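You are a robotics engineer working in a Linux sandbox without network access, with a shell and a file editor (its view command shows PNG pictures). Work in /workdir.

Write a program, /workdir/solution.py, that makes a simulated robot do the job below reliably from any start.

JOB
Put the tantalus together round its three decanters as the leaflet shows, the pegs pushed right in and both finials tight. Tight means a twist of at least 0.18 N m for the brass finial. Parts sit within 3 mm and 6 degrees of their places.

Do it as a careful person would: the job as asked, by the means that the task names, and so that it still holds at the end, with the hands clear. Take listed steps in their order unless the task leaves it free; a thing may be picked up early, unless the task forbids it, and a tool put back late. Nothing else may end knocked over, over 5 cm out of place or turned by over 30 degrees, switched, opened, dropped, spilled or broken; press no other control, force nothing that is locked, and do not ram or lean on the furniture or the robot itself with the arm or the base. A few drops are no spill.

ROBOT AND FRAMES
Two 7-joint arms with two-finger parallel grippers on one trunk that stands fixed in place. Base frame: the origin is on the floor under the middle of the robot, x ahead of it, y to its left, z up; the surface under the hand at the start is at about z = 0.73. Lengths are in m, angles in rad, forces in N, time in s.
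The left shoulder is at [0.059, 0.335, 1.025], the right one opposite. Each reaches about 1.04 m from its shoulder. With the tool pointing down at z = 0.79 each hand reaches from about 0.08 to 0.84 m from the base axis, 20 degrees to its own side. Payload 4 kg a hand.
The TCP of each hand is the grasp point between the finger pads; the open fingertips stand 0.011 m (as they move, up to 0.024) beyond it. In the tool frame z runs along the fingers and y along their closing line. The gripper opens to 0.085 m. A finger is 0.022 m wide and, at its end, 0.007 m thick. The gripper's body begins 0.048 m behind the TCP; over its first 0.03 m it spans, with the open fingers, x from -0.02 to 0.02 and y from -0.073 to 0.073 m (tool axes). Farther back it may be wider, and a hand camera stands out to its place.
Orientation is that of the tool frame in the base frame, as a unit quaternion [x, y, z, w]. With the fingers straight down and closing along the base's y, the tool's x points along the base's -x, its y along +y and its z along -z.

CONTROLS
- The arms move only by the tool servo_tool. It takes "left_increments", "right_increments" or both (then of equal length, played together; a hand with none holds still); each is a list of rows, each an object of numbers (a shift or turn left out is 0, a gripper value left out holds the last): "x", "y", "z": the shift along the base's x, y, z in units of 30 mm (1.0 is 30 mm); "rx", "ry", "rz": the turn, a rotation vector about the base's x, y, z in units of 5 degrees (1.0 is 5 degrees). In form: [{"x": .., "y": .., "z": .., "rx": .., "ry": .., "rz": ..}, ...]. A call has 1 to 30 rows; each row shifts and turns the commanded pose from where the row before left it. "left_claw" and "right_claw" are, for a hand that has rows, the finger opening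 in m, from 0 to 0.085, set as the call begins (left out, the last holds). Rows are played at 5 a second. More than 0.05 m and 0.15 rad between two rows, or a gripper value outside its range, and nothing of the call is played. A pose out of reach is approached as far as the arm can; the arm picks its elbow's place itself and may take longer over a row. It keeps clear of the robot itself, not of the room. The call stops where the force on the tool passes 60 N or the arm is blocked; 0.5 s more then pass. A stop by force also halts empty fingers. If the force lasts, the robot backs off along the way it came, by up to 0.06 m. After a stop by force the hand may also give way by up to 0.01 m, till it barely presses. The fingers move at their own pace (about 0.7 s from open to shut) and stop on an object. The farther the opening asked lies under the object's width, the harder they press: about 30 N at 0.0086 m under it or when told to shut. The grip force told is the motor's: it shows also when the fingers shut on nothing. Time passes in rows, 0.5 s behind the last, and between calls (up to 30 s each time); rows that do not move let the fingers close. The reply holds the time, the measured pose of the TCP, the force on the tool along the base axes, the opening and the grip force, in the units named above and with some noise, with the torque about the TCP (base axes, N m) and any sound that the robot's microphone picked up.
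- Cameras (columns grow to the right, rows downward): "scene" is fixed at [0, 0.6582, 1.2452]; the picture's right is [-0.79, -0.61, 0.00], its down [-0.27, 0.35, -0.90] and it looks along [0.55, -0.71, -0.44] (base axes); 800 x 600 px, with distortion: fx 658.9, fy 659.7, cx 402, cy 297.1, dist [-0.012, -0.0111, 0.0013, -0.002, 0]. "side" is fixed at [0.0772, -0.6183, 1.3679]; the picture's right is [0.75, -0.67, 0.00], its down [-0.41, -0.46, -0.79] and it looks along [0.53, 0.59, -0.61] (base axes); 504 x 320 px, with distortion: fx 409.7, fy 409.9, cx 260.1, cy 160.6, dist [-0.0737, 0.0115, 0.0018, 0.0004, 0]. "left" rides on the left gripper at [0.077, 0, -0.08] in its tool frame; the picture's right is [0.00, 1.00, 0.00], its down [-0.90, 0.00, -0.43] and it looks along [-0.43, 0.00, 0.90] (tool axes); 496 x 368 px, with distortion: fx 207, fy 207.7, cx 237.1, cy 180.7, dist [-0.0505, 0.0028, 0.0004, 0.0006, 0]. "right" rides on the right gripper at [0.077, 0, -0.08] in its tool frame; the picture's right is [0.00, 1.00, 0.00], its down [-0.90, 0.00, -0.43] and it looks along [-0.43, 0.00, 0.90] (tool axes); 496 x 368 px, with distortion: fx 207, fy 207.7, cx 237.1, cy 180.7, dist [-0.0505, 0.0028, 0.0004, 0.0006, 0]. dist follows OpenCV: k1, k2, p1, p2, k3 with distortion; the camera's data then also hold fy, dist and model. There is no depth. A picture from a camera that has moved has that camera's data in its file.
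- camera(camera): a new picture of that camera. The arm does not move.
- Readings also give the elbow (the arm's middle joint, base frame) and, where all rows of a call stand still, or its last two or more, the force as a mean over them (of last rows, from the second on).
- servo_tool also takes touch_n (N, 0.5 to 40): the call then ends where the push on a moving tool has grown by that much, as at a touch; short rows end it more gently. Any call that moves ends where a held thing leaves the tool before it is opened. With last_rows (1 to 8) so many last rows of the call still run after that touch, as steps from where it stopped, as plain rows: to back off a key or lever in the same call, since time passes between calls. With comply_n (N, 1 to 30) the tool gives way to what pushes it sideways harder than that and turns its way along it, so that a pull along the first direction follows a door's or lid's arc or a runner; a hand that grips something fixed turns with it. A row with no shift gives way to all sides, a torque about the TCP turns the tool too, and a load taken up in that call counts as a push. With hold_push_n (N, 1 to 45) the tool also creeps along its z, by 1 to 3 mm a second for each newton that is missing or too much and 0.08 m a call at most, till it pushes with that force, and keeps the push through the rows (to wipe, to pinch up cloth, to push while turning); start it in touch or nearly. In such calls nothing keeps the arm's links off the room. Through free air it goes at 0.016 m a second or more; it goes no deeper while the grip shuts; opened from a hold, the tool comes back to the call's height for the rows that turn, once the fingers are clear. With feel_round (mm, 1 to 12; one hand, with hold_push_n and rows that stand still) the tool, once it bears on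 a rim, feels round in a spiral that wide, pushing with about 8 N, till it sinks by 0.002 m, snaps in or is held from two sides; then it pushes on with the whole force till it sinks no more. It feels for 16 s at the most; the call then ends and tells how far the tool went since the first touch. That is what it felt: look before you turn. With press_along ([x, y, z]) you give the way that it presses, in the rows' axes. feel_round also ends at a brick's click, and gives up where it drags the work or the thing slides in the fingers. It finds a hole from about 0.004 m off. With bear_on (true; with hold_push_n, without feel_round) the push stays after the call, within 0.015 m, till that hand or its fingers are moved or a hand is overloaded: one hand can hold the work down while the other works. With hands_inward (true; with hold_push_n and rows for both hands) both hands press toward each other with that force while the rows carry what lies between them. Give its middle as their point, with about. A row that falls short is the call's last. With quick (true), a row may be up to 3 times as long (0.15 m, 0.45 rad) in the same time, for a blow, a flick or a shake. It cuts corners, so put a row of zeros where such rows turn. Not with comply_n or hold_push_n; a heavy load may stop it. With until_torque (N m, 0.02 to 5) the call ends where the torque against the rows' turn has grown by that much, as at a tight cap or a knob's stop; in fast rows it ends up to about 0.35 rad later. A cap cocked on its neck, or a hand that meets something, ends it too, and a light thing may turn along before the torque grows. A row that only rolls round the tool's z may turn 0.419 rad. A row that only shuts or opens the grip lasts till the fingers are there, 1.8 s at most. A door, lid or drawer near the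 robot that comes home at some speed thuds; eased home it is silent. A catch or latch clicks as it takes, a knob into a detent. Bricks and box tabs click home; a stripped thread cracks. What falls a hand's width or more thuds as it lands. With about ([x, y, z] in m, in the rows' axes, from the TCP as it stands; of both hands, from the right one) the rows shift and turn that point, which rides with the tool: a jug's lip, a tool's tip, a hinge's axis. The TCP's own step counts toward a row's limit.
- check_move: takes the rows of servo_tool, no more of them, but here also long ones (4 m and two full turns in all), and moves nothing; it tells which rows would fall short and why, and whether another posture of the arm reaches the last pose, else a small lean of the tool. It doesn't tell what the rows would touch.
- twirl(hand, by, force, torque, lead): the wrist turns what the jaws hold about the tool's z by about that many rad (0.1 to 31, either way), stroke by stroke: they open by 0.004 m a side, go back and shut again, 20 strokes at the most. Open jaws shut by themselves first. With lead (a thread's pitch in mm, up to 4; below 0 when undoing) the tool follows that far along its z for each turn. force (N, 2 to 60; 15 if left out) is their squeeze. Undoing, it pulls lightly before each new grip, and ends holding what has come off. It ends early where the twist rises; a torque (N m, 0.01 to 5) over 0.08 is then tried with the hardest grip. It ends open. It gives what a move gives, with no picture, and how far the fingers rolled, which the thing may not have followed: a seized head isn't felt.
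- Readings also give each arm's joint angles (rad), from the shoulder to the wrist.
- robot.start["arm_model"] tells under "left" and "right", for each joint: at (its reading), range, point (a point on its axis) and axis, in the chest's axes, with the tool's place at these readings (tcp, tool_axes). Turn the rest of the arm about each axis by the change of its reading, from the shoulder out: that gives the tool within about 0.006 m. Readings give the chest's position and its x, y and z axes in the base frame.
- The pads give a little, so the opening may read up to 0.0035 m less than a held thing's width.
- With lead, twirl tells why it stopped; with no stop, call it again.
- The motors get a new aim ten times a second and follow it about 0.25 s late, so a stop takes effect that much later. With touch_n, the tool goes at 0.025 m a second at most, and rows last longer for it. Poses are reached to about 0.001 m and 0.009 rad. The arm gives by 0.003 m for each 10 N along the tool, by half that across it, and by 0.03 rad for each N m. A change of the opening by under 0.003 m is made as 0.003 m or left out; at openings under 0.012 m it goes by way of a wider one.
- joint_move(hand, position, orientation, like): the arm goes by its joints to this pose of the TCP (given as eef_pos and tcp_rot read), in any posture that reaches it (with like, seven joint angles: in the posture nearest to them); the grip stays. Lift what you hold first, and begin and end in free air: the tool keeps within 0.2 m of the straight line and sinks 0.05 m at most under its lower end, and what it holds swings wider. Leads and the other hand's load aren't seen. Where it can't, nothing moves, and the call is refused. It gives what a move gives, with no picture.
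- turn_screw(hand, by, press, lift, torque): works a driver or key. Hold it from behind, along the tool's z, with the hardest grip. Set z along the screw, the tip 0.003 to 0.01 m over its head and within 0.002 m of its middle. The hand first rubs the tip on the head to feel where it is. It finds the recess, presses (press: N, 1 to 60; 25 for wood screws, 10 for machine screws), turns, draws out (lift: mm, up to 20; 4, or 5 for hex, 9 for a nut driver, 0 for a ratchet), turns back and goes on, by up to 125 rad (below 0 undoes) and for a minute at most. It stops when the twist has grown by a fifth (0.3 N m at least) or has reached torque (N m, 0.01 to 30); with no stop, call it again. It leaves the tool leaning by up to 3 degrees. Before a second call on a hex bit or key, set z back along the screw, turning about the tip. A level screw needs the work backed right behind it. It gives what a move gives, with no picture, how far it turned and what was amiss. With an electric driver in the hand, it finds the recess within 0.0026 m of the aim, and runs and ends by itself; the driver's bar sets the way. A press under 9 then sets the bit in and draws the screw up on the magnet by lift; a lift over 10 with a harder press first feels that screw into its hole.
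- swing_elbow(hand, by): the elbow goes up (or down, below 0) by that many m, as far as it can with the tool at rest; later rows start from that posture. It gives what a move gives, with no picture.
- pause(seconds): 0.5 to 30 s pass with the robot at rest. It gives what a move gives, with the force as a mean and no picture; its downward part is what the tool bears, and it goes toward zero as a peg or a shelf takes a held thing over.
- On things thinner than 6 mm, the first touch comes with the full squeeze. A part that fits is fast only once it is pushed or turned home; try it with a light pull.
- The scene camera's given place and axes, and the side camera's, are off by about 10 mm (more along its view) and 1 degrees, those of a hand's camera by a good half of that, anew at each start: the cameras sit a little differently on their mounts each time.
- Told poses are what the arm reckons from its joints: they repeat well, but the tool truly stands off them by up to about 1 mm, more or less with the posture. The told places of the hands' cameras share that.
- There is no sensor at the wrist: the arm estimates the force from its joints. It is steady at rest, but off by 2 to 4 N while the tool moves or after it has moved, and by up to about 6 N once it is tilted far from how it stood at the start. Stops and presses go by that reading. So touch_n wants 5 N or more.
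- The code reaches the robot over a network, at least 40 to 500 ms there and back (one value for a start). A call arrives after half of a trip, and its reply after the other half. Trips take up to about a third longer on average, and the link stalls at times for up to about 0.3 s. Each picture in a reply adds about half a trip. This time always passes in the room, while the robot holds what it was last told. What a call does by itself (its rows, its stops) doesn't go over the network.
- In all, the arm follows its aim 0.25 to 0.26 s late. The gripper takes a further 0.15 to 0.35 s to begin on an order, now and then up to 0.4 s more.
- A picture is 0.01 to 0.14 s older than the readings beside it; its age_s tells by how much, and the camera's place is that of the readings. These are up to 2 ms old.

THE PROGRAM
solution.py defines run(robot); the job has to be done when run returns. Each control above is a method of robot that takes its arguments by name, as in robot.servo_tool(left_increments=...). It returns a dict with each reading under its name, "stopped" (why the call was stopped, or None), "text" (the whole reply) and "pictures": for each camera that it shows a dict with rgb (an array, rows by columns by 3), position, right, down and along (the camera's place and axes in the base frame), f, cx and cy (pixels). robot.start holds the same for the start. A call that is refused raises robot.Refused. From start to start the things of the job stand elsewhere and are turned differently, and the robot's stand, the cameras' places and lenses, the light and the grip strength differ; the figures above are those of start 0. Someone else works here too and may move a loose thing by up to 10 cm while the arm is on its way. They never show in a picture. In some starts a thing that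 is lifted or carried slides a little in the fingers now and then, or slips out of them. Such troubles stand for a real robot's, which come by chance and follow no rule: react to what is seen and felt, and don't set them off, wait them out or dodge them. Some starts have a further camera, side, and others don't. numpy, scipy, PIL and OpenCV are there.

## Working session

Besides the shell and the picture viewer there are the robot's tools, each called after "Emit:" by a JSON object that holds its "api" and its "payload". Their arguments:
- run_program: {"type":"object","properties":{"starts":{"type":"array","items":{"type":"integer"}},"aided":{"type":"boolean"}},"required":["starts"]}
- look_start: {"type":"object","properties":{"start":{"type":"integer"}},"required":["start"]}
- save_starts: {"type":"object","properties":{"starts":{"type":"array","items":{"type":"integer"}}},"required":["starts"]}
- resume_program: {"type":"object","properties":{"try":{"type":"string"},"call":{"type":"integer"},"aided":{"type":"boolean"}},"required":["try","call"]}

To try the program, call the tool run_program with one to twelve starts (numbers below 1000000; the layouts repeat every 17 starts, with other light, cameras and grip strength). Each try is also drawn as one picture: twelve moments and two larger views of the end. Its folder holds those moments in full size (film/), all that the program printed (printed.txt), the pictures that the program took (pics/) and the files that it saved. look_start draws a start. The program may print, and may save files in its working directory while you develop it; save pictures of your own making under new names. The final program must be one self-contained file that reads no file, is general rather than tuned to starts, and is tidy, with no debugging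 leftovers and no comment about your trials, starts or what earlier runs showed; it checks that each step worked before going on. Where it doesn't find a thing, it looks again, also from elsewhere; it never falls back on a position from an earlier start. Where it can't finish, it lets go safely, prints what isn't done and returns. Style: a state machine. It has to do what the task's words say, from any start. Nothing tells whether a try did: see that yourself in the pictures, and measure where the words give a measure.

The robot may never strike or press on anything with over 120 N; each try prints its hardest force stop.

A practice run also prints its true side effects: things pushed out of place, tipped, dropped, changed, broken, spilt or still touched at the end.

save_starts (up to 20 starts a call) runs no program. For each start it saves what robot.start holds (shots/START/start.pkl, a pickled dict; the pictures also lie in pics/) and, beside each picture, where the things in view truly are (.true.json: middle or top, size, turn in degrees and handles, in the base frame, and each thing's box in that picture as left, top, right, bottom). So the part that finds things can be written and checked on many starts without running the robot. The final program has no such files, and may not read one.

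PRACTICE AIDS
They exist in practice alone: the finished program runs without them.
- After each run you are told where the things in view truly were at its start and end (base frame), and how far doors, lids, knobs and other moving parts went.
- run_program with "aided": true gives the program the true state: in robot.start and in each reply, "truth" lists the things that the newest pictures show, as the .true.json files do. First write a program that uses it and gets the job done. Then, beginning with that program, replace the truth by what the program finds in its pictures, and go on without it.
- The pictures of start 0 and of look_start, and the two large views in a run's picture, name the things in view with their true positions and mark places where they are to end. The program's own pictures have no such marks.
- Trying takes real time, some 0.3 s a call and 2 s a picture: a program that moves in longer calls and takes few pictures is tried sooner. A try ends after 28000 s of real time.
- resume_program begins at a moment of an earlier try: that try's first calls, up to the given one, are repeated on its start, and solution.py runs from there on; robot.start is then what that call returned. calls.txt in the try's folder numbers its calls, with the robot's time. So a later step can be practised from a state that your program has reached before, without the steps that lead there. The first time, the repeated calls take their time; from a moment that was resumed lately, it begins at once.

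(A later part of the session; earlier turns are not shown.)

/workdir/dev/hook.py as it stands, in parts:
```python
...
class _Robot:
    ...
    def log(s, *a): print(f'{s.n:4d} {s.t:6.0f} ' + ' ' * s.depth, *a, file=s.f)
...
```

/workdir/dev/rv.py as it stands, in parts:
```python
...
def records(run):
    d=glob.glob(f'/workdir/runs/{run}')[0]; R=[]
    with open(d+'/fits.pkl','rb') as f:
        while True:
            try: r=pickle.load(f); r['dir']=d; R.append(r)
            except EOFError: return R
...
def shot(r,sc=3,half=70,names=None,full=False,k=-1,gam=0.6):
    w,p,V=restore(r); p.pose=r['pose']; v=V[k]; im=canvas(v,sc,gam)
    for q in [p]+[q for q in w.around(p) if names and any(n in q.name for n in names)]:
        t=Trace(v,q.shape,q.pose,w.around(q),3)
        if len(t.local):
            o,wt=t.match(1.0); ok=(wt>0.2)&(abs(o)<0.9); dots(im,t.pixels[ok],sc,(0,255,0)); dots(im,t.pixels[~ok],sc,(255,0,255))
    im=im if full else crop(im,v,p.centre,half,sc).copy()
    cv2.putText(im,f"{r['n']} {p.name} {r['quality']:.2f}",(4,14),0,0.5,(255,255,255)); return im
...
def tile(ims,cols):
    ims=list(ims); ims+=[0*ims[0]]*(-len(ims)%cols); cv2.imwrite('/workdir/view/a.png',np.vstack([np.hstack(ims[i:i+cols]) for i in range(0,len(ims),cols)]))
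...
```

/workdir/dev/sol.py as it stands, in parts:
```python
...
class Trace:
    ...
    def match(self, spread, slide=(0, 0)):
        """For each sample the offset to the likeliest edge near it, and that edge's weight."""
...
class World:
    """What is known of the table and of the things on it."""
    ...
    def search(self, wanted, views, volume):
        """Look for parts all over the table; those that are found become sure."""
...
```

Emit:
{"api": "run_program", "payload": {"starts": [0,7,1,3,8,12], "aided": true}}

```text
start 0: the program ran to its end; ended at 2930 s after 1830 calls; force stops 0; side effects: none; picture: runs/020_start0/film.png
truly, at the start (base frame, m): tantalus plinth middle [0.528, -0.004, 0.747], turned -93.0 degrees; green decanter middle [0.776, 0.291, 0.797], turned 141.0 degrees; green stopper middle [0.478, 0.292, 0.756], turned -23.0 degrees; red decanter middle [0.447, 0.221, 0.797], turned 5.0 degrees; red stopper middle [0.435, 0.129, 0.756], turned 125.0 degrees; blue decanter middle [0.587, 0.226, 0.797], turned 90.0 degrees; blue stopper middle [0.38, 0.078, 0.756], turned 15.0 degrees; locking bar middle [0.679, -0.031, 0.759], turned -90.0 degrees; end post middle [0.481, -0.217, 0.753], turned 81.0 degrees; brass peg middle [0.385, 0.018, 0.746], turned 90.0 degrees; end post middle [0.597, -0.295, 0.753], turned 86.0 degrees; brass peg middle [0.385, -0.038, 0.746], turned 90.0 degrees; brass finial middle [0.336, -0.087, 0.743], turned -168.0 degrees; brass finial middle [0.397, -0.115, 0.743], turned -85.0 degrees
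truly, at the end (base frame, m): tantalus plinth middle [0.567, -0.001, 0.747], turned -90.0 degrees; green decanter middle [0.567, 0.072, 0.817], turned 141.0 degrees; green stopper middle [0.567, 0.072, 0.893], turned -19.0 degrees; red decanter middle [0.568, -0.001, 0.817], turned 12.0 degrees; red stopper middle [0.568, -0.001, 0.893], turned 157.0 degrees; blue decanter middle [0.567, -0.072, 0.817], turned 90.0 degrees; blue stopper middle [0.567, -0.072, 0.893], turned 23.0 degrees; locking bar middle [0.568, -0.001, 0.952], turned 90.0 degrees; end post middle [0.568, 0.127, 0.842], turned 89.0 degrees; brass peg middle [0.548, 0.127, 0.749], turned 89.0 degrees; end post middle [0.567, -0.129, 0.842], turned 88.0 degrees; brass peg middle [0.547, -0.129, 0.749], turned 89.0 degrees; brass finial middle [0.568, 0.127, 0.95], turned 175.0 degrees; brass finial middle [0.567, -0.129, 0.95], turned -107.0 degrees
posts: the post slipped out of the fingers
posts: the post is not where it was
pegs: stopped in row 6 (left hand): the arm was blocked; the commanded pose is now the measured one
pegs: the finial is not where it was
decanters: the plinth is not where it was
decanters: the blue decanter slipped out of the fingers
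stoppers: the red stopper slipped out of the fingers
stoppers: there is no clear path for the right hand
finials: the finial is not tight
finials: the finial is not tight
finials: the finial is not tight
The tantalus is together.
time 2930 calls 1830 cpu 107 mem 245

start 7: the program ran to its end; ended at 1816 s after 1112 calls; force stops 0; side effects: none; picture: runs/020_start7/film.png
truly, at the start (base frame, m): tantalus plinth middle [0.555, -0.056, 0.747], turned -94.0 degrees; green decanter middle [0.751, 0.206, 0.797], turned 124.0 degrees; green stopper middle [0.368, 0.274, 0.756], turned 73.0 degrees; red decanter middle [0.505, 0.199, 0.797], turned 118.0 degrees; red stopper middle [0.363, 0.183, 0.756], turned 148.0 degrees; blue decanter middle [0.625, 0.183, 0.797], turned 88.0 degrees; blue stopper middle [0.439, 0.28, 0.756], turned -56.0 degrees; locking bar middle [0.701, -0.029, 0.759], turned -101.0 degrees; end post middle [0.592, -0.262, 0.753], turned 88.0 degrees; brass peg middle [0.435, -0.032, 0.746], turned 90.0 degrees; end post middle [0.566, -0.371, 0.753], turned 65.0 degrees; brass peg middle [0.435, -0.088, 0.746], turned 90.0 degrees; brass finial middle [0.418, -0.154, 0.743], turned 12.0 degrees; brass finial middle [0.431, -0.325, 0.743], turned 161.0 degrees; tantalus leaflet middle [0.897, -0.063, 0.863], turned -89.0 degrees
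truly, at the end (base frame, m): tantalus plinth middle [0.54, -0.088, 0.747], turned -91.0 degrees; green decanter middle [0.541, -0.016, 0.817], turned 123.0 degrees; green stopper middle [0.541, -0.016, 0.893], turned 69.0 degrees; red decanter middle [0.54, -0.087, 0.817], turned 123.0 degrees; red stopper middle [0.54, -0.087, 0.893], turned 150.0 degrees; blue decanter middle [0.539, -0.158, 0.817], turned 86.0 degrees; blue stopper middle [0.539, -0.158, 0.893], turned -58.0 degrees; locking bar middle [0.494, -0.41, 0.759], turned -91.0 degrees; end post middle [0.541, 0.04, 0.842], turned 90.0 degrees; brass peg middle [0.521, 0.04, 0.749], turned 90.0 degrees; end post middle [0.539, -0.215, 0.842], turned 90.0 degrees; brass peg middle [0.519, -0.215, 0.749], turned 90.0 degrees; brass finial middle [0.418, -0.154, 0.743], turned 12.0 degrees; brass finial middle [0.431, -0.325, 0.743], turned 161.0 degrees
posts: the post slipped out of the fingers
pegs: stopped in row 6 (left hand): the arm was blocked; the commanded pose is now the measured one
decanters: the red decanter slipped out of the fingers
bar: the post is not where it was
bar: the bar slipped out of the fingers
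survey: stopped in row 20 (left hand): the arm was blocked (forearm on something outside); the commanded pose is now the measured one
bar: the hands don't get at the bar
bar: the hands don't get at the bar
bar: the hands don't get at the bar
bar: the hands don't get at the bar
bar: the hands don't get at the bar
bar: the hands don't get at the bar
Not done: 1 of the bar, 2 of the finials
time 1816 calls 1112 cpu 69 mem 237

start 1: the program ran to its end; ended at 728 s after 482 calls; force stops 0; side effects: none; picture: runs/020_start1/film.png
truly, at the start (base frame, m): tantalus plinth middle [0.691, -0.058, 0.747], turned -99.0 degrees; green decanter middle [0.796, 0.203, 0.797], turned 63.0 degrees; green stopper middle [0.463, -0.196, 0.756], turned -20.0 degrees; red decanter middle [0.578, 0.232, 0.797], turned 134.0 degrees; red stopper middle [0.566, 0.009, 0.756], turned -45.0 degrees; blue decanter middle [0.697, 0.248, 0.797], turned 11.0 degrees; blue stopper middle [0.484, 0.259, 0.756], turned -13.0 degrees; locking bar middle [0.81, -0.019, 0.759], turned 90.0 degrees; end post middle [0.678, -0.249, 0.753], turned 90.0 degrees; brass peg middle [0.535, -0.032, 0.746], turned 90.0 degrees; end post middle [0.617, -0.358, 0.753], turned 113.0 degrees; brass peg middle [0.535, -0.088, 0.746], turned 90.0 degrees; brass finial middle [0.579, -0.148, 0.743], turned -124.0 degrees; brass finial middle [0.483, -0.31, 0.743], turned -9.0 degrees
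truly, at the end (base frame, m): tantalus plinth middle [0.637, -0.063, 0.747], turned -87.0 degrees; green decanter middle [0.796, 0.203, 0.797], turned 63.0 degrees; green stopper middle [0.64, 0.165, 0.756], turned -20.0 degrees; red decanter middle [0.578, 0.232, 0.797], turned 134.0 degrees; red stopper middle [0.505, -0.51, 0.756], turned -60.0 degrees; blue decanter middle [0.697, 0.248, 0.797], turned 11.0 degrees; blue stopper middle [0.484, 0.259, 0.756], turned -13.0 degrees; locking bar middle [0.64, -0.54, 0.759], turned 30.0 degrees; end post middle [0.629, 0.064, 0.842], turned 94.0 degrees; brass peg middle [0.609, 0.063, 0.749], turned 94.0 degrees; end post middle [0.645, -0.191, 0.842], turned 94.0 degrees; brass peg middle [0.534, -0.088, 0.746], turned 90.0 degrees; brass finial middle [0.55, -0.36, 0.743], turned -154.0 degrees; brass finial middle [0.483, -0.31, 0.743], turned -9.0 degrees
pegs: the peg has been moved
pegs: the hands don't get at the peg
pegs: the hands don't get at the peg
pegs: the hands don't get at the peg
pegs: the hands don't get at the peg
pegs: the hands don't get at the peg
pegs: the hands don't get at the peg
pegs: the hands don't get at the peg
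Not done: 1 of the pegs, 3 of the decanters, 3 of the stoppers, 1 of the bar, 2 of the finials
time 728 calls 482 cpu 44 mem 236

start 3: the program ran to its end; ended at 1247 s after 963 calls; force stops 1, the hardest at 61 N; side effects: none; picture: runs/020_start3/film.png
truly, at the start (base frame, m): tantalus plinth middle [0.525, -0.08, 0.747], turned -92.0 degrees; green decanter middle [0.731, 0.13, 0.797], turned 108.0 degrees; green stopper middle [0.308, 0.171, 0.756], turned -114.0 degrees; red decanter middle [0.459, 0.15, 0.797], turned 112.0 degrees; red stopper middle [0.573, 0.235, 0.756], turned 173.0 degrees; blue decanter middle [0.63, 0.147, 0.797], turned 25.0 degrees; blue stopper middle [0.51, 0.266, 0.756], turned -32.0 degrees; locking bar middle [0.677, -0.08, 0.759], turned -83.0 degrees; end post middle [0.576, -0.278, 0.753], turned 95.0 degrees; brass peg middle [0.385, -0.032, 0.746], turned 90.0 degrees; end post middle [0.499, -0.38, 0.753], turned 94.0 degrees; brass peg middle [0.385, -0.088, 0.746], turned 90.0 degrees; brass finial middle [0.356, -0.249, 0.743], turned 165.0 degrees; brass finial middle [0.426, -0.285, 0.743], turned 67.0 degrees
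truly, at the end (base frame, m): tantalus plinth middle [0.521, -0.099, 0.747], turned -89.0 degrees; green decanter middle [0.731, 0.13, 0.797], turned 108.0 degrees; green stopper middle [0.308, 0.171, 0.756], turned -114.0 degrees; red decanter middle [0.459, 0.15, 0.797], turned 112.0 degrees; red stopper middle [0.573, 0.235, 0.756], turned 173.0 degrees; blue decanter middle [0.63, 0.147, 0.797], turned 25.0 degrees; blue stopper middle [0.51, 0.266, 0.756], turned -32.0 degrees; locking bar middle [0.611, -0.539, 0.759], turned -120.0 degrees; end post middle [0.519, 0.029, 0.842], turned 91.0 degrees; brass peg middle [0.427, 0.04, 0.736], turned 92.0 degrees; end post middle [0.523, -0.227, 0.842], turned 90.0 degrees; brass peg middle [0.385, -0.088, 0.746], turned 90.0 degrees; brass finial middle [0.356, -0.249, 0.743], turned 165.0 degrees; brass finial middle [0.426, -0.285, 0.743], turned 67.0 degrees
posts: the post does not go in
pegs: the left hand met something on its way to the peg
pegs: stopped in row 4 (left hand): the force on the tool passed its limit at 61 N (the readings are from after the stop); the commanded pose is now the measured one
recover: there is no place to put the peg down
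recover: there is no place to put the peg down
recover: there is no place to put the peg down
recover: there is no place to put the peg down
recover: there is no place to put the peg down
recover: there is no place to put the peg down
recover: there is no place to put the peg down
recover: there is no place to put the peg down
giving up: there is no place to put the peg down
Not done: 2 of the pegs, 3 of the decanters, 3 of the stoppers, 1 of the bar, 2 of the finials
time 1247 calls 963 cpu 73 mem 239

start 8: the program ran to its end; ended at 2506 s after 1718 calls; force stops 0; side effects: none; picture: runs/020_start8/film.png
truly, at the start (base frame, m): tantalus plinth middle [0.633, -0.053, 0.747], turned -98.0 degrees; green decanter middle [0.848, 0.17, 0.797], turned 15.0 degrees; green stopper middle [0.426, -0.015, 0.751], turned -157.0 degrees; red decanter middle [0.548, 0.199, 0.797], turned 9.0 degrees; red stopper middle [0.528, 0.075, 0.756], turned -139.0 degrees; blue decanter middle [0.661, 0.205, 0.797], turned -169.0 degrees; blue stopper middle [0.402, 0.128, 0.756], turned -55.0 degrees; locking bar middle [0.745, -0.07, 0.759], turned -87.0 degrees; end post middle [0.665, -0.261, 0.753], turned 85.0 degrees; brass peg middle [0.485, -0.032, 0.746], turned 91.0 degrees; end post middle [0.598, -0.39, 0.753], turned 99.0 degrees; brass peg middle [0.485, -0.088, 0.746], turned 90.0 degrees; brass finial middle [0.466, -0.178, 0.743], turned 79.0 degrees; brass finial middle [0.49, -0.319, 0.743], turned -171.0 degrees; tantalus leaflet middle [0.923, -0.197, 0.863], turned -93.0 degrees
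truly, at the end (base frame, m): tantalus plinth middle [0.599, -0.075, 0.747], turned -90.0 degrees; green decanter middle [0.599, -0.003, 0.817], turned 15.0 degrees; green stopper middle [0.599, -0.002, 0.893], turned 50.0 degrees; red decanter middle [0.599, -0.076, 0.817], turned 8.0 degrees; red stopper middle [0.599, -0.075, 0.893], turned -141.0 degrees; blue decanter middle [0.6, -0.147, 0.817], turned 131.0 degrees; blue stopper middle [0.6, -0.147, 0.893], turned -84.0 degrees; locking bar middle [0.58, -0.374, 0.759], turned 30.0 degrees; end post middle [0.6, 0.053, 0.842], turned 90.0 degrees; brass peg middle [0.58, 0.053, 0.749], turned 90.0 degrees; end post middle [0.6, -0.203, 0.842], turned 90.0 degrees; brass peg middle [0.58, -0.203, 0.749], turned 90.0 degrees; brass finial middle [0.466, -0.176, 0.743], turned 79.0 degrees; brass finial middle [0.49, -0.319, 0.743], turned -171.0 degrees
pegs: the peg has been moved
decanters: the plinth is not where it was
decanters: the plinth is not where it was
bar: the post is not where it was
bar: the post is not where it was
bar: the post is not where it was
bar: the post is not where it was
bar: the post is not where it was
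bar: the post is not where it was
bar: the post is not where it was
bar: the post is not where it was
Not done: 1 of the bar, 2 of the finials
time 2506 calls 1718 cpu 95 mem 247

start 12: the program ran to its end; ended at 2394 s after 1434 calls; force stops 0; side effects: none; picture: runs/020_start12/film.png
truly, at the start (base frame, m): tantalus plinth middle [0.493, -0.076, 0.747], turned -86.0 degrees; green decanter middle [0.636, 0.141, 0.797], turned -142.0 degrees; green stopper middle [0.299, -0.232, 0.756], turned -119.0 degrees; red decanter middle [0.401, 0.139, 0.797], turned 143.0 degrees; red stopper middle [0.394, 0.0, 0.756], turned -23.0 degrees; blue decanter middle [0.49, 0.169, 0.797], turned 94.0 degrees; blue stopper middle [0.269, 0.053, 0.756], turned -100.0 degrees; locking bar middle [0.593, -0.11, 0.759], turned -90.0 degrees; end post middle [0.495, -0.328, 0.753], turned 100.0 degrees; brass peg middle [0.335, -0.082, 0.746], turned 90.0 degrees; end post middle [0.492, -0.423, 0.753], turned 72.0 degrees; brass peg middle [0.335, -0.138, 0.746], turned 90.0 degrees; brass finial middle [0.365, -0.213, 0.743], turned 98.0 degrees; brass finial middle [0.303, -0.455, 0.743], turned 99.0 degrees; tantalus leaflet middle [0.769, -0.169, 0.863], turned -80.0 degrees
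truly, at the end (base frame, m): tantalus plinth middle [0.503, -0.074, 0.747], turned -94.0 degrees; green decanter middle [0.506, -0.002, 0.817], turned -144.0 degrees; green stopper middle [0.506, -0.002, 0.893], turned -124.0 degrees; red decanter middle [0.504, -0.074, 0.817], turned 139.0 degrees; red stopper middle [0.504, -0.074, 0.893], turned -26.0 degrees; blue decanter middle [0.497, -0.146, 0.817], turned 85.0 degrees; blue stopper middle [0.497, -0.146, 0.893], turned -31.0 degrees; locking bar middle [0.504, -0.074, 0.952], turned -94.0 degrees; end post middle [0.511, 0.054, 0.842], turned 85.0 degrees; brass peg middle [0.491, 0.055, 0.749], turned 86.0 degrees; end post middle [0.494, -0.202, 0.842], turned 87.0 degrees; brass peg middle [0.475, -0.201, 0.749], turned 87.0 degrees; brass finial middle [0.371, -0.275, 0.743], turned -57.0 degrees; brass finial middle [0.511, 0.054, 0.95], turned 99.0 degrees; top end middle [0.453, 0.665, 0.752], turned -90.0 degrees
stoppers: the red decanter is not where it was
stoppers: the red decanter is not where it was
finials: the finial slipped out of the fingers
finials: the finial has been moved
finials: the finial has been moved
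finials: the finial slipped out of the fingers
finials: the hands don't get at the finial
finials: the hands don't get at the finial
finials: the hands don't get at the finial
finials: the hands don't get at the finial
Not done: 1 of the finials
time 2394 calls 1434 cpu 88 mem 241
```

```bash
cd /workdir && cat > dev/ctx.sh <<'EOF'
#!/bin/bash
# ctx.sh run pattern before after [maxmatches]
grep -v "^      [a-z]" /workdir/runs/$1/log.txt | grep -m ${5:-1} -B $3 -A $4 -- "$2" | sed 's/  */ /g; s/\[ /[/g; s/ \]/]/g' | cut -c1-${W:-165}
EOF
chmod +x dev/ctx.sh; dev/ctx.sh 020_start0 "arm was blocked" 42 3; python3 dev/slides.py '020*' | cut -c1-170
```

```text
 467 675 fit plinth q 0.98 x2 d [0.4 -0.3 0. 0. 0. -0.2] err [-1.2 0.7 -0.1] tilt 0/0 yaw -91.9/-92.0
 473 682 push 20.0 lim 14
 474 684 r [5.3 -0.6 -0.1] F [-0.2 0.1 0.1] | l [0. 0. 0.] F [4. 1.7 1.5]
 475 686 r [4.8 0.8 -0.2] F [-4. 0.1 0.8] | l [-0.1 0. 0.] F [4.2 1.7 1.4]
 476 688 r [3.5 -0.2 -0.3] F [-7.3 -0.2 1.3] | l [1. 0. 0.4] F [4.6 0.2 1.2]
 477 690 r [2.6 -0.2 0.5] F [-9.9 1.1 1.6] | l [1.5 -0.5 -0.1] F [8.5 0.8 -2.]
 478 691 r [1.8 0.3 -0.9] F [-12.5 1.2 0.9] | l [-0.5 0.5 0.3] F [12.3 -1.6 -1.2]
 479 693 r [3.8 -0.8 0.2] F [-12.2 2. -1.] | l [-1. 0.5 -0.2] F [12.9 -1. 0.7]
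 480 695 r [-3.2 -0.6 1.9] F [-7.3 0.9 -1.7] | l [-2.8 0.3 -0.3] F [9.2 0.8 1.3]
 481 697 r [-0.4 -0.1 0.] F [-3.3 0.5 -1.4] | l [-0.3 0. 0.] F [5.6 2.5 3.]
 481 697 -> gone 20.9 False
 481 697 push 41.1 lim 21
 482 698 r [1.8 0.3 -0.5] F [-9.7 1.1 0.5] | l [1.3 -0.3 0.] F [8.3 1.6 1.2]
 483 700 r [1.6 -0.1 -0.2] F [-12.5 1.2 -1.1] | l [0.7 -0.1 0.1] F [11.2 0.5 1.9]
 484 702 r [4.3 0.2 -0.5] F [-12.2 0.9 -2.5] | l [-1.2 -0.1 -0.1] F [12.4 -0.1 1.9]
 485 704 r [4.3 -0.5 1.] F [-11.6 1.9 -2.5] | l [-0.9 0.4 0.] F [12. 0.2 1.2]
 486 706 r [6.4 -0.5 0.6] F [-11.2 3. -2.1] | l [-0.1 -0.2 0.] F [12.2 0.5 2.1]
 487 708 r [6. -0.4 0.1] F [-12.1 2.4 -0.7] | l [-0.1 0.3 0.] F [11.5 2.2 1.5]
 488 709 r [6.9 0.4 -0.5] F [-11.7 1.8 -1.9] | l [0.1 -0.2 0.1] F [10.6 0.7 1.3]
 489 711 r [6.2 -0.7 -0.3] F [-11.9 1.3 0.4] | l [0.1 0. -0.1] F [10.4 0.4 0.8]
 490 713 r [4.6 -0.1 0.2] F [-10.8 0.6 -1.5] | l [0. 0. 0.] F [10.3 0.5 0.8]
 491 715 r [-2.7 -0.1 0.] F [-5.6 1.9 -3.4] | l [-2.2 0.5 -0.1] F [7.7 -1.3 1.7]
 491 715 -> gone 42.2 False
 493 719 drive_home 
 494 719 measure 
 494 719 fit plinth q 0.89 x1 d [-4.7 0.4 0. 0. 0. 1.7] err [-1.8 1.1 -0.1] tilt 0/0 yaw -90.2/-90.0
 494 719 fit peg q 0.76 x1 d [0.7 0.7 0.4 0. 0.1 0.2] err [-1.2 1.9 0.9] tilt 90/89
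 494 719 -> out 16.2
 496 724 push 28.2 lim 28
 497 725 r [5.3 -0.2 0.] F [1.7 0.5 1.9] | l [0. 0. 0.] F [0.6 0.8 2.]
 498 727 r [2.2 1. -1.] F [-4.6 0.9 1.8] | l [1.6 0.2 0.7] F [3.9 0.4 1.5]
 499 729 r [1.6 -0.2 -0.3] F [-8.1 1.3 1.8] | l [1.2 0.1 0.1] F [7.8 0.6 0.4]
 500 731 r [2.6 -1. 0.4] F [-10.6 -0.1 1.5] | l [0.1 0.1 -0.1] F [12.4 -0.7 1.4]
 501 732 r [2.4 0.2 0.4] F [-11.1 0.2 2.1] | l [-2.1 0.6 -0.1] F [13.2 -0.1 1.7]
 502 734 r [4.6 0.3 0.4] F [-10.8 -0.2 0.] | l [-0.8 0.1 -0.1] F [12.6 1.3 1.7]
 503 736 r [4.7 0. 0.] F [-11.6 0.1 0.9] | l [0.1 -0.1 0.] F [12.6 2.9 3.8]
 504 738 r [3.1 0.4 -0.1] F [-16.4 -0.2 2.4] | l [2.7 -0.5 0.] F [16.2 3.8 0.9]
 505 740 r [0.4 0.1 -0.5] F [-19.6 -0.8 2.5] | l [0.4 -0.3 0.1] F [19.4 2.8 -0.]
 506 741 r [0.2 0.1 -0.1] F [-24. -1.8 3.3] | l [-0.1 0.1 0.] F [23.8 0.3 -0.3]
 507 743 r [0.9 0.2 0.] F [-25.1 -0.1 2.1] | l [1.1 -0.3 0.1] F [25.4 0.9 2.5]
 508 745 r [0.1 -0.1 0.] F [-25.8 0.6 1.] | l [-0.1 0. 0.1] F [26.5 0.7 5.]
 509 747 r [0.8 0.2 0.1] F [-25.5 2.2 -1.3] | l [0.7 0. 0.3] F [25.9 0.4 6.8]
 510 749 STOPPED stopped in row 6 (left hand): the arm was blocked; the commanded pose is now the measured one
 510 749 SETBACK stopped in row 6 (left hand): the arm was blocked; the commanded pose is now the measured one
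 510 749 RECOVER cpu 47
 513 758 go l [300 420 1050 0 0 70] n3 5s twist 50/68 bend 1.33 q [-0.229, -0.117, 0.12, 1.953, 0.012, 1.302, 2.262]
s/020_start0 891 blue decanter true slide (tool) [ 2.6 -0.4 -0.6] base [ 1.1 -2.4  0.6] tilt 11 est 0 err after [-3.1  9.8 -0.6]
s/020_start0 1062 blue decanter true slide (tool) [ 2.1  0.4 -0.7] base [1.  2.1 0.1] tilt 0 est 0 err after [-1.  -2.1 -0.1]
/020_start12 500 peg true slide (tool) [-1.1  0.9  1.9] base [ 1.7  0.9 -1.4] tilt 90 est 90 err after [-1.7 -0.6  1.5]
/020_start12 611 blue decanter true slide (tool) [-0.2 -0.1  2.5] base [ 0.1  0.2 -2.5] tilt 0 est 0 err after [-0.3 -1.6  1.3]
s/020_start3 266 post true slide (tool) [-1.5 -1.1 -2.2] base [-2.6  1.2 -0.4] tilt 0 est 0 err after [ 2.2 -1.1 -0. ]
s/020_start3 838 peg true slide (tool) [  8.8   0.5 -11.2] base [ 8.7 -6.3  9.4] tilt 93 est 90 err after [-4.4  2.7 -4.3]
s/020_start3 891 peg true slide (tool) [-8.8  0.2  0.5] base [-8.8  0.3 -0.2] tilt 90 est 90 err after [ 4.3  2.1 -3.4]
s/020_start3 945 peg true slide (tool) [-0.8  0.5  2.3] base [-0.5  0.7 -2.3] tilt 93 est 90 err after [ 2.2 -0.   0.9]
s/020_start7 89 bar true slide (tool) [ 2.1  1.8 -1.1] base [0.7 2.3 1.7] tilt 0 est 0 err after [-0.6 -2.5 -0.2]
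s/020_start7 636 red decanter true slide (tool) [ 1.7 -0.4 -1.5] base [0.7 2.  1. ] tilt 0 est 1 err after [-0.7 -2.  -1. ]
s/020_start7 822 green stopper true slide (tool) [2.7 0.7 0.5] base [-1.4  2.4  0.2] tilt 1 est 0 err after [ 1.4 -2.4 -0.2]
s/020_start7 892 blue stopper true slide (tool) [ 2.7 -0.1  1.1] base [-0.1  2.9 -0.4] tilt 0 est 0 err after [ 0.1 -2.9  0.4]
s/020_start7 975 bar true slide (tool) [ 2.3 -0.2 -0.7] base [-0.1  2.3  0.7] tilt 0 est 0 err after [-0.1 -1.7  0.5]
s/020_start8 656 red decanter true slide (tool) [ 2.6 -0.  -0.7] base [-2.6 -0.7 -0.1] tilt 0 est 0 err after [2.6 0.7 0.1]
s/020_start8 857 green decanter true slide (tool) [ 1.9  0.9 -2.6] base [-3.2 -0.8  0.5] tilt 1 est 0 err after [ 3.2  0.8 -0.5]
```

```bash
cd /workdir && dev/ctx.sh 020_start0 "SETBACK the post slipped" 12 0; echo; dev/ctx.sh 020_start0 "SETBACK the post is not" 8 0; echo; dev/ctx.sh 020_start0 "SETBACK the finial is not where" 8 0; echo;  dev/ctx.sh 020_start0 "SETBACK the plinth is not" 10 0; echo; dev/ctx.sh 020_start0 "SETBACK the blue dec" 22 0
```

```text
 132 196 fit post held q 0.67 x1 d [0. 0. 0.1 0. 0.5 0.2] err [0.4 -0.3 -1.5] tilt 0/0 yaw 86.8/87.0
 135 200 measure 
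 135 200 fit plinth q 0.93 x1 d [-0.3 -0.1 0. 0. 0. 0.1] err [-0. 0.2 -0.1] tilt 0/0 yaw -93.1/-93.0
 135 200 fit post q 0.93 x1 d [-0.2 0.1 -0.4 0.1 -0.3 -0.2] err [-0.4 0.1 0.3] tilt 0/0 yaw 86.8/87.0
 135 200 -> out -0.4
 135 200 POSTS cpu 24
 136 200 take post right [597. -294. 762. 0. 0. 176.] -> [655. -15. 762. 0. 0. 270.] stop
 138 207 go r [597 -294 818 0 0 176] n3 7s twist 159/161 bend 0.92 q [-0.122, 0.81, -0.328, 1.463, 0.297, 0.923, -0.358]
 139 207 fit post q 0.77 x1 d [0.2 -0.4 0. 0. 0. 0.] err [-0.2 0.4 -0.5] tilt 90/90
 145 215 fit post q 0.70 x1 d [0. -0.1 0. 0. 0. -0.1] err [-0.1 0.3 -0.5] tilt 90/90
 151 224 -> w 26.0 F [0.4 -0.9 -2.8]
 153 226 STOPPED stopped in row 8 (right hand): the held thing left the tool; the commanded pose is now the measured one
 153 226 SETBACK the post slipped out of the fingers

 236 340 fit post q 0.81 x1 d [-0.3 0.4 0. -0. 0. 0.1] err [-0.1 0.5 -0.5] tilt 90/90
 236 340 POSTS cpu 33
 238 344 go r [301 -420 1049 0 0 290] n2 4s twist 282/291 bend 1.33 q [-1.906, 0.384, -1.95, 1.927, 0.365, 1.379, 1.782]
 239 344 short: left hand would fall short row 25, 26, 27, 28 (row 25: the arm would meet the robot's body; short by 0.006 m and 0.105 rad; another posture of the ar
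 240 344 take post right [395. -249. 760. 0. -42. 300.] -> [514. -131. 850. 0. 48. 177.] 
 242 347 go r [376 -217 801 0 -42 300] n2 3s twist 254/193 bend 0.96 q [-1.649, -0.944, -2.239, 2.135, 0.033, 0.517, 1.288]
 243 347 fit post q 0.74 x1 d [-0.5 -0.4 0. -0. -0. -0.4] err [-0.5 0.2 -0.5] tilt 90/90
 249 355 fit post q 0.31 x1 d [0.8 -0.3 0. 0. 0. 0.3] err [0.3 -0.1 -0.5] tilt 90/90
 249 355 SETBACK the post is not where it was

 565 845 fit peg q 0.83 x1 d [-0.2 0.8 -0.5 0. -0.1 -0.1] err [-0.9 0.9 0.] tilt 90/90
 565 845 -> out 0.2
 567 848 PEGS cpu 51
 569 855 go l [300 421 1050 0 0 70] n4 6s twist 47/69 bend 1.33 q [-0.627, -0.112, -0.232, 1.948, -0.023, 1.297, 2.327]
 570 855 take finial right [396. -110. 756. 0. -15. 285.] -> [714. -341. 756. 0. -15. 285.] stop
 572 858 go r [393 -97 810 0 -15 285] n2 3s twist 202/217 bend 0.86 q [0.365, 0.754, -0.634, 1.84, 0.773, 0.997, 0.391]
 573 858 fit finial q 0.57 x1 d [-0.4 -0.4 0. 0. 0. 0.] err [0.1 0.3 0.] tilt 0/0
 579 866 fit finial q 0.00 x1 d [-0.1 0.5 0. 0. 0. 0.] err [0.1 0.8 0.] tilt 0/0
 579 866 SETBACK the finial is not where it was

 907 1321 lower F [0.1 0.9 -2.6]
 909 1324 -> [0. 1.2 17.5 0.5 -0. 0.] F [-0.8 0.7 -2.1]
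 910 1324 fit blue decanter held q 0.50 x1 d [-0. 0. 0. -0. 0. -0.] err [-2.9 9.1 -0.6] tilt 1/10
 911 1325 line_up 
 912 1325 fit blue decanter held q 0.49 x1 d [-0. 0. 0. -0. -0. -0.] err [-2.8 9.2 -1.1] tilt 1/10
 912 1325 fit plinth q 0.50 x1 d [-0.5 -4.6 0. 0. 0. 0.1] err [-0.8 28.2 -0.1] tilt 0/0 yaw -90.3/-90.0
 917 1330 fit blue decanter held q 0.54 x1 d [-0. 0. 0. -0. 0. 0.] err [-3.1 9.5 -0.9] tilt 0/11
 917 1330 fit plinth q 0.54 x2 d [0.1 -2.9 0. 0. 0. -0.] err [-0.7 25.2 -0.1] tilt 0/0 yaw -90.4/-90.0
 922 1335 fit blue decanter held q 0.53 x1 d [-0. 0. 0. -0. -0. -0.] err [-2.8 9.6 -1.1] tilt 0/11
 922 1335 fit plinth q 0.33 x3 d [0. -8. 0. 0. 0. 0.] err [-0.7 17.2 -0.1] tilt 0/0 yaw -90.3/-90.0
 922 1335 SETBACK the plinth is not where it was

 943 1367 go l [451 458 1021 0 0 115] n2 3s twist 76/109 bend 1.26 q [0.41, 0.374, 1.028, 1.648, -0.333, 1.306, 1.81]
 946 1370 go l [500 129 1019 0 0 115] n2 3s twist 117/148 bend 1.34 q [0.993, 0.552, 0.956, 1.403, -0.445, 1.41, 1.103]
 949 1373 go l [450 258 1021 0 0 205] n2 4s twist 180/228 bend 1.26 q [1.121, 0.536, 1.47, 1.695, -0.543, 1.414, -0.005]
 952 1377 go l [471 250 1020 0 0 285] n2 4s twist 246/308 bend 1.27 q [1.073, 0.84, 1.768, 1.632, -0.824, 1.672, -1.152]
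 956 1385 go l [300 421 1051 0 0 70] n2 8s twist 33/69 bend 1.33 q [1.869, 0.197, 2.471, 1.97, -0.127, 1.323, 2.562]
 958 1387 go r [400 -229 1020 0 0 325] n2 2s twist 310/295 bend 1.22 q [0.429, 0.141, 0.164, 1.792, -0.021, 1.208, 2.272]
 961 1390 go r [570 -299 1020 0 0 316] n2 2s twist 318/303 bend 1.38 q [0.213, 0.51, 0.269, 1.276, -0.134, 1.377, 2.414]
 964 1393 go r [450 -459 1020 0 0 246] n2 3s twist 274/251 bend 1.27 q [0.127, 0.295, 0.599, 1.639, -0.173, 1.264, 1.646]
 967 1396 go r [501 -129 1020 0 0 245] n2 3s twist 230/211 bend 1.34 q [0.709, 0.452, 0.442, 1.391, -0.188, 1.335, 0.878]
 970 1400 go r [450 -259 1020 0 0 155] n2 4s twist 159/132 bend 1.25 q [0.812, 0.291, 0.836, 1.689, -0.225, 1.262, -0.363]
 973 1403 go r [471 -249 1020 0 0 75] n2 4s twist 90/53 bend 1.27 q [0.977, 0.457, 1.178, 1.623, -0.431, 1.358, -1.566]
 974 1403 -> 
 974 1403 MAKE_ROOM cpu 75
 974 1403 POSTS cpu 75
 974 1403 MOVE_PLINTH cpu 75
 974 1403 PEGS cpu 75
 974 1403 DECANTERS cpu 75
 975 1403 take blue decanter right [420. -169. 867. 0. 0. 75.] -> [566. -73. 887. 0. 0. 75.] 
 977 1408 go r [420 -169 922 0 0 75] n2 5s twist 85/38 bend 0.95 q [1.192, 0.536, 1.134, 1.894, -0.553, 1.08, -1.665]
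 978 1408 fit blue decanter q 0.87 x1 d [-0. 0.2 0. 0. 0. -0.] err [-0.1 1.2 -0.] tilt 0/0
 984 1417 fit blue decanter q 0.75 x1 d [0.1 0.1 0. 0. 0. 0.] err [0. 1.4 -0.] tilt 0/0
 990 1425 STOPPED stopped in row 5 (right hand): the held thing left the tool; the commanded pose is now the measured one
 990 1425 SETBACK the blue decanter slipped out of the fingers
```

```bash
cd /workdir && cat > dev/pl.py <<'EOF'
import sys,re,glob
for d in sorted(glob.glob('/workdir/runs/'+sys.argv[1])):
    state='';out=[];held=False
    for l in open(d+'/log.txt'):
        m=re.match(r'\s*(\d+)\s+\d+\s+([A-Z_]+) cpu',l)
        if m: state=m.group(2)
        if state not in sys.argv[2:]: continue
        if ' take ' in l: out.append('\n  '+' '.join(l.split()[:1]+l.split()[3:6])+' lean %.0f:'%(sum(float(x)**2 for x in re.findall(r'-> \[(.*?)\]',l)[0].split()[3:5])**.5))
        if ' lower ' in l: out.append('v')
        if ' measure' in l: out.append('M')
        m=re.search(r'fit plinth q (\S+) x(\d+) d \[(.*?)\] err \[(.*?)\]',l)
        if m:
            e=[float(x) for x in m.group(4).split()]; out.append(f'{float(m.group(1))*100:.0f}({e[0]:.0f},{e[1]:.0f})')
    print(d[-11:],' '.join(out).replace('-0','0'))
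EOF
python3 dev/pl.py '020*' DECANTERS | cut -c1-330
```

```text
/020_start0 
  776 red decanter right lean 0: 97(0,1) 96(-1,1) 95(-1,1) 96(-1,1) v M 94(-1,1) 
  826 blue decanter left lean 0: 79(-2,14) 78(-1,22) 70(-1,26) 63(-1,27) v 48(0,31) 49(0,32) 48(0,34) 58(0,38) v 51(-1,37) 53(0,35) 54(0,34) 50(0,33) v 50(-1,28) 54(-1,25) 33(-1,17) 
  975 blue decanter right lean 0: M 
  1047 blue decanter left lean 15: 40(-2,0) v M 49(-2,-1) 
  1078 green decanter left lean 30: 63(-1,0) 57(-1,0) 53(-1,0) v M 78(-1,-1)
/020_start1 
020_start12 
  557 red decanter right lean 15: 95(0,-1) 93(0,-1) v M 86(0,-1) 
  596 blue decanter left lean 0: v M 
  628 green decanter left lean 0: 53(0,-1) v M 63(0,0)
/020_start3 
/020_start7 
  552 red decanter left lean 0: M 
  620 red decanter left lean 15: 63(0,0) 71(0,0) v M 65(0,0) 
  650 blue decanter left lean 15: v M 
  687 green decanter left lean 30: 45(0,-1) 54(1,-1) v M 76(0,-2)
/020_start8 
  641 red decanter left lean 15: 81(1,0) v M 80(1,0) 
  670 blue decanter left lean 15: 14(-1,-1) 
  741 blue decanter right lean 15: 31(-1,-1) 
  811 blue decanter right lean 0: v M 
  842 green decanter left lean 45: v M 76(1,0)
```

```bash
cd /workdir && dev/ctx.sh 020_start8 "SETBACK the post is not" 12 0 2; echo; dev/ctx.sh 020_start12 "SETBACK the red dec" 5 0 2; echo; grep -h "host post" runs/020_start{0,12}/log.txt | sed 's/  */ /g' | cut -c1-130 | head -40
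```

```text
1121 1677 go r [596 -540 844 0 0 180] n3 5s twist 209/192 bend 1.05 q [-0.26, 0.817, 0.222, 1.299, -0.187, 1.051, 0.504]
1122 1677 fit bar q 0.66 x1 d [0.4 0. 0. 0. 0. -0.] err [0.6 -0.3 0.] tilt 0/0 yaw -0.2/-180.0
1128 1685 fit bar q 0.61 x1 d [0.4 -0.3 0. 0. 0. 0.2] err [0.9 -0.6 0.] tilt 0/0 yaw -0.0/-180.0
1131 1691 -> w 11.7 F [-0.3 -1. -3.6]
1133 1697 go r [601 -75 1020 0 0 90] n3 6s twist 77/60 bend 1.57 q [0.667, 0.775, 0.597, 0.86, -0.407, 1.602, -1.789]
1133 1697 insert 
1135 1699 go r [554 -5 1040 0 0 90] n3 2s twist 69/52 bend 1.61 q [0.801, 0.752, 0.592, 0.834, -0.394, 1.646, -1.937]
1138 1702 go r [556 -174 1040 0 0 90] n2 3s twist 87/65 bend 1.46 q [0.648, 0.562, 0.642, 1.196, -0.328, 1.489, -1.618]
1141 1705 go r [601 -74 1019 0 0 90] n3 3s twist 77/60 bend 1.57 q [0.665, 0.777, 0.595, 0.859, -0.407, 1.602, -1.791]
1141 1705 line_up 
1142 1705 fit bar held q 0.49 x1 d [-0.3 0. 0.1 0.2 0. -0.] err [-0.2 -0.5 0.6] tilt 0/0 yaw -89.6/90.0
1142 1705 host post q 0.05 x3 d [-0.1 -1.9 -0. 0. -0. 0.1] err [0.1 -1.5 0.7] tilt 0/0 yaw 90.0/90.0
1142 1705 SETBACK the post is not where it was
--
1200 1788 go r [524 -439 840 0 -20 60] n2 6s twist 129/95 bend 0.71 q [0.003, 0.719, 0.717, 1.799, -0.965, 1.058, -0.883]
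1201 1788 fit bar q 0.83 x1 d [0.1 0.8 -0. 0. 0. -0.1] err [-0.2 0.1 0.] tilt 0/0 yaw -120.3/60.0
1207 1796 fit bar q 0.72 x1 d [-0.3 -0.6 0. 0. 0. -0.] err [-0.5 -0.5 0.] tilt 0/0 yaw -120.3/60.0
1213 1805 -> w 11.7 F [0.1 -2.2 -4.3]
1215 1812 go r [600 -78 1019 0 -20 90] n4 6s twist 92/72 bend 1.29 q [0.559, 0.679, 0.616, 1.121, -0.728, 1.457, -1.531]
1215 1812 insert 
1217 1814 go r [555 -8 1039 0 -20 90] n3 3s twist 84/64 bend 1.26 q [0.723, 0.616, 0.611, 1.162, -0.691, 1.414, -1.682]
1220 1817 go r [556 -178 1040 0 -20 90] n2 3s twist 103/80 bend 1.29 q [0.476, 0.518, 0.654, 1.335, -0.66, 1.463, -1.346]
1223 1820 go r [600 -78 1019 0 -20 90] n3 3s twist 93/72 bend 1.29 q [0.569, 0.679, 0.632, 1.124, -0.737, 1.459, -1.525]
1223 1820 line_up 
1224 1820 fit bar held q 0.52 x1 d [-0.2 -0.1 -0. 0.1 -0. -0.2] err [-0.4 -0.6 0.1] tilt 0/0 yaw -89.9/90.0
1224 1820 host post q 0.0 x3 d [0. 0.1 0. -0. 0. -0.] err [0.1 0.4 0.7] tilt 0/0 yaw 89.8/90.0
1224 1820 SETBACK the post is not where it was

 833 1299 line_up 
 834 1299 fit red stopper held q 0.61 x1 d [-0. 0. -0. -0. -0. -0.] err [-0.1 -1.9 -0.] tilt 0/0
 834 1299 host red decanter q 0.36 x1 d [2.5 -0.8 0. 0. 0. 0.] err [0.4 -1.3 0.] tilt 0/0
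 839 1304 fit red stopper held q 0.61 x1 d [-0. 0. -0. 0. -0. 0.] err [0.2 -1.2 0.5] tilt 0/0
 839 1304 host red decanter q 0.31 x2 d [2.8 -0.5 0. 0. 0. 0.] err [0.6 -1. 0.] tilt 0/0
 839 1304 SETBACK the red decanter is not where it was
--
 910 1407 go r [506 -78 952 0 -15 116] n4 5s twist 93/93 bend 1.16 q [0.154, 0.595, -0.335, 1.417, -0.087, 1.159, -1.511]
 910 1407 insert 
 910 1407 line_up 
 911 1407 fit red stopper held q 0.52 x1 d [0. -0. -0. 0. 0. 0.] err [-0.3 -0.4 0.4] tilt 0/0
 911 1407 host red decanter q 0.34 x1 d [0.5 0. 0. 0. 0. 0.] err [-0.2 -1.2 0.] tilt 0/0
 911 1407 SETBACK the red decanter is not where it was

1542 2161 host post q None x2 d [0. 0. 0. 0. 0. 0.] err [-1.6 -0.2 0.7] tilt 0/0 yaw 90.0/90.0
1542 2161 host post q 0.43 x2 d [-1.4 -0.1 -0. 0.1 0. -0.1] err [-2.1 -0.4 0.7] tilt 0/0 yaw 89.9/91.0
1547 2166 host post q None x3 d [0. 0. 0. 0. 0. 0.] err [-1.6 -0.2 0.7] tilt 0/0 yaw 90.0/90.0
1547 2166 host post q 0.43 x3 d [-1.4 -0.1 -0. 0.1 0. -0.1] err [-2.1 -0.4 0.7] tilt 0/0 yaw 89.9/91.0
1560 2180 host post q None x3 d [0. 0. 0. 0. 0. 0.] err [-1.6 -0.2 0.7] tilt 0/0 yaw 90.0/90.0
1560 2180 host post q 0.43 x3 d [-1.4 -0.1 -0. 0.1 0. -0.1] err [-2.1 -0.4 0.7] tilt 0/0 yaw 89.9/91.0
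1562 2182 host post q None x4 d [0. 0. 0. 0. 0. 0.] err [-1.6 -0.2 0.7] tilt 0/0 yaw 90.0/90.0
1562 2182 host post q 0.43 x4 d [-1.4 -0.1 -0. 0.1 0. -0.1] err [-2.1 -0.4 0.7] tilt 0/0 yaw 89.9/91.0
1577 2202 host post q None x1 d [0. 0. 0. 0. 0. 0.] err [-1.6 -0.2 0.7] tilt 0/0 yaw 90.0/90.0
1577 2202 host post q None x1 d [0. 0. 0. 0. 0. 0.] err [-0.8 -0.2 0.7] tilt 0/0 yaw 90.0/90.0
1598 2234 host post q None x1 d [0. 0. 0. 0. 0. 0.] err [-1.6 -0.2 0.7] tilt 0/0 yaw 90.0/90.0
1603 2239 host post q None x2 d [0. 0. 0. 0. 0. 0.] err [-1.6 -0.2 0.7] tilt 0/0 yaw 90.0/90.0
1618 2277 host post q None x1 d [0. 0. 0. 0. 0. 0.] err [-0.6 -0.2 0.7] tilt 0/0 yaw 90.0/89.0
1633 2465 host post q 0.9 x1 d [ 2.9 0. -0. 0. -0. 0.3] err [ 1.2 -0.2 0.7] tilt 0/0 yaw 90.2/89.0
1640 2476 host post q None x1 d [0. 0. 0. 0. 0. 0.] err [-1.6 -0.2 0.7] tilt 0/0 yaw 90.0/89.0
1653 2505 host post q None x1 d [0. 0. 0. 0. 0. 0.] err [-1.6 -0.2 0.7] tilt 0/0 yaw 90.0/89.0
1660 2516 host post q None x1 d [0. 0. 0. 0. 0. 0.] err [-1.6 -0.2 0.7] tilt 0/0 yaw 90.0/89.0
1673 2546 host post q None x1 d [0. 0. 0. 0. 0. 0.] err [-1.6 -0.2 0.7] tilt 0/0 yaw 90.0/89.0
1680 2556 host post q None x1 d [0. 0. 0. 0. 0. 0.] err [-1.6 -0.2 0.7] tilt 0/0 yaw 90.0/89.0
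1691 2584 host post q None x1 d [0. 0. 0. 0. 0. 0.] err [-1.6 -0.2 0.7] tilt 0/0 yaw 90.0/89.0
1707 2607 host post q None x1 d [0. 0. 0. 0. 0. 0.] err [-0.8 -0.2 0.7] tilt 0/0 yaw 90.0/91.0
1718 2619 host post q None x1 d [0. 0. 0. 0. 0. 0.] err [-0.8 -0.2 0.7] tilt 0/0 yaw 90.0/91.0
1723 2624 host post q None x2 d [0. 0. 0. 0. 0. 0.] err [-0.8 -0.2 0.7] tilt 0/0 yaw 90.0/91.0
1728 2629 host post q None x3 d [0. 0. 0. 0. 0. 0.] err [-0.8 -0.2 0.7] tilt 0/0 yaw 90.0/91.0
1733 2634 host post q None x4 d [0. 0. 0. 0. 0. 0.] err [-0.8 -0.2 0.7] tilt 0/0 yaw 90.0/91.0
1745 2647 host post q None x1 d [0. 0. 0. 0. 0. 0.] err [-0.8 -0.2 0.7] tilt 0/0 yaw 90.0/91.0
1757 2660 host post q None x1 d [0. 0. 0. 0. 0. 0.] err [-0.8 -0.2 0.7] tilt 0/0 yaw 90.0/91.0
1762 2665 host post q None x2 d [0. 0. 0. 0. 0. 0.] err [-0.8 -0.2 0.7] tilt 0/0 yaw 90.0/91.0
1773 2677 host post q None x1 d [0. 0. 0. 0. 0. 0.] err [-0.8 -0.2 0.7] tilt 0/0 yaw 90.0/91.0
1778 2682 host post q None x2 d [0. 0. 0. 0. 0. 0.] err [-0.8 -0.2 0.7] tilt 0/0 yaw 90.0/91.0
1781 2684 host post q None x3 d [0. 0. 0. 0. 0. 0.] err [-0.8 -0.2 0.7] tilt 0/0 yaw 90.0/91.0
1798 2723 host post q None x1 d [0. 0. 0. 0. 0. 0.] err [-0.8 -0.2 0.7] tilt 0/0 yaw 90.0/89.0
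1813 2903 host post q 0.89 x1 d [ 0.9 -0.5 -0. 0. 0. -0.3] err [ 0.1 -0.7 0.7] tilt 0/0 yaw 89.7/88.0
1828 2922 host post q 0.73 x4 d [-0.8 0.1 -0. -0. 0.1 0.2] err [-0.5 0.5 0.7] tilt 0/0 yaw 89.7/89.0
1828 2922 host post q 0.92 x4 d [ 1. -0.3 -0.1 0.1 -0. -1.6] err [-0.1 -0.1 0.6] tilt 0/0 yaw 88.0/88.0
1075 1650 host post q None x3 d [0. 0. 0. 0. 0. 0.] err [-1.3 -1.1 0.7] tilt 0/0 yaw 86.1/86.0
1075 1650 host post q 1.0 x3 d [ 0.1 -0.1 0. 0. 0. -0. ] err [-0.4 -0.6 0.7] tilt 0/0 yaw 86.1/86.0
1080 1655 host post q None x4 d [0. 0. 0. 0. 0. 0.] err [-1.3 -1.1 0.7] tilt 0/0 yaw 86.1/86.0
1080 1655 host post q 1.0 x4 d [ 0.1 -0.1 0. 0. 0. -0. ] err [-0.4 -0.6 0.7] tilt 0/0 yaw 86.1/86.0
1082 1657 host post q None x5 d [0. 0. 0. 0. 0. 0.] err [-1.3 -1.1 0.7] tilt 0/0 yaw 86.1/86.0
```

```bash
cd /workdir/dev && cat > t24.py <<'EOF'
from rv import *
ims=[]
for a in sys.argv[1:]:
    run,n,name,*ks=a.split(':'); R=records(run); r=[r for r in R if r['n']==int(n) and name in World().parts[r['part']].name][-1]
    for k in ks or [-1]: ims.append(cv2.resize(shot(r,sc=2,names=['post','bar','stopper','finial','decanter'],full=True,k=int(k)),None,fx=.67,fy=.67,interpolation=cv2.INTER_AREA))
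tile(ims,3)
EOF
python3 t24.py 020_start8:1142:bar:0 020_start0:1542:post:0:1 020_start12:834:decanter 020_start0:1598:post 020_start0:1618:post
```

```text
Traceback (most recent call last):
  File "/workdir/dev/t24.py", line 5, in <module>
    for k in ks or [-1]: ims.append(cv2.resize(shot(r,sc=2,names=['post','bar','stopper','finial','decanter'],full=True,k=int(k)),None,fx=.67,fy=.67,interpolation=cv2.INTER_AREA))
                                               ~~~~^^^^^^^^^^^^^^^^^^^^^^^^^^^^^^^^^^^^^^^^^^^^^^^^^^^^^^^^^^^^^^^^^^^^^^^^^^^^^^
  File "/workdir/dev/rv.py", line 28, in shot
    cv2.putText(im,f"{r['n']} {p.name} {r['quality']:.2f}",(4,14),0,0.5,(255,255,255)); return im
                                       ^^^^^^^^^^^^^^^^^^
TypeError: unsupported format string passed to NoneType.__format__
```

View /workdir/view/a.png

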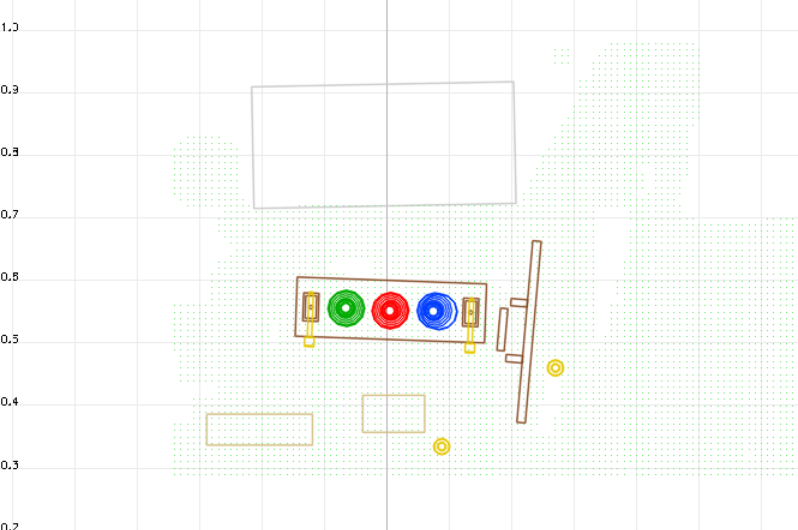

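```bash
cd /workdir/dev && sed -i "s/{r\['quality'\]:.2f}/{r['quality'] or 0:.2f}/" rv.py && python3 t24.py 020_start8:1142:post:0:1 020_start0:1542:post:0 020_start12:834:decanter 020_start0:1598:post 020_start0:1618:post
```

```text
(no output)
```

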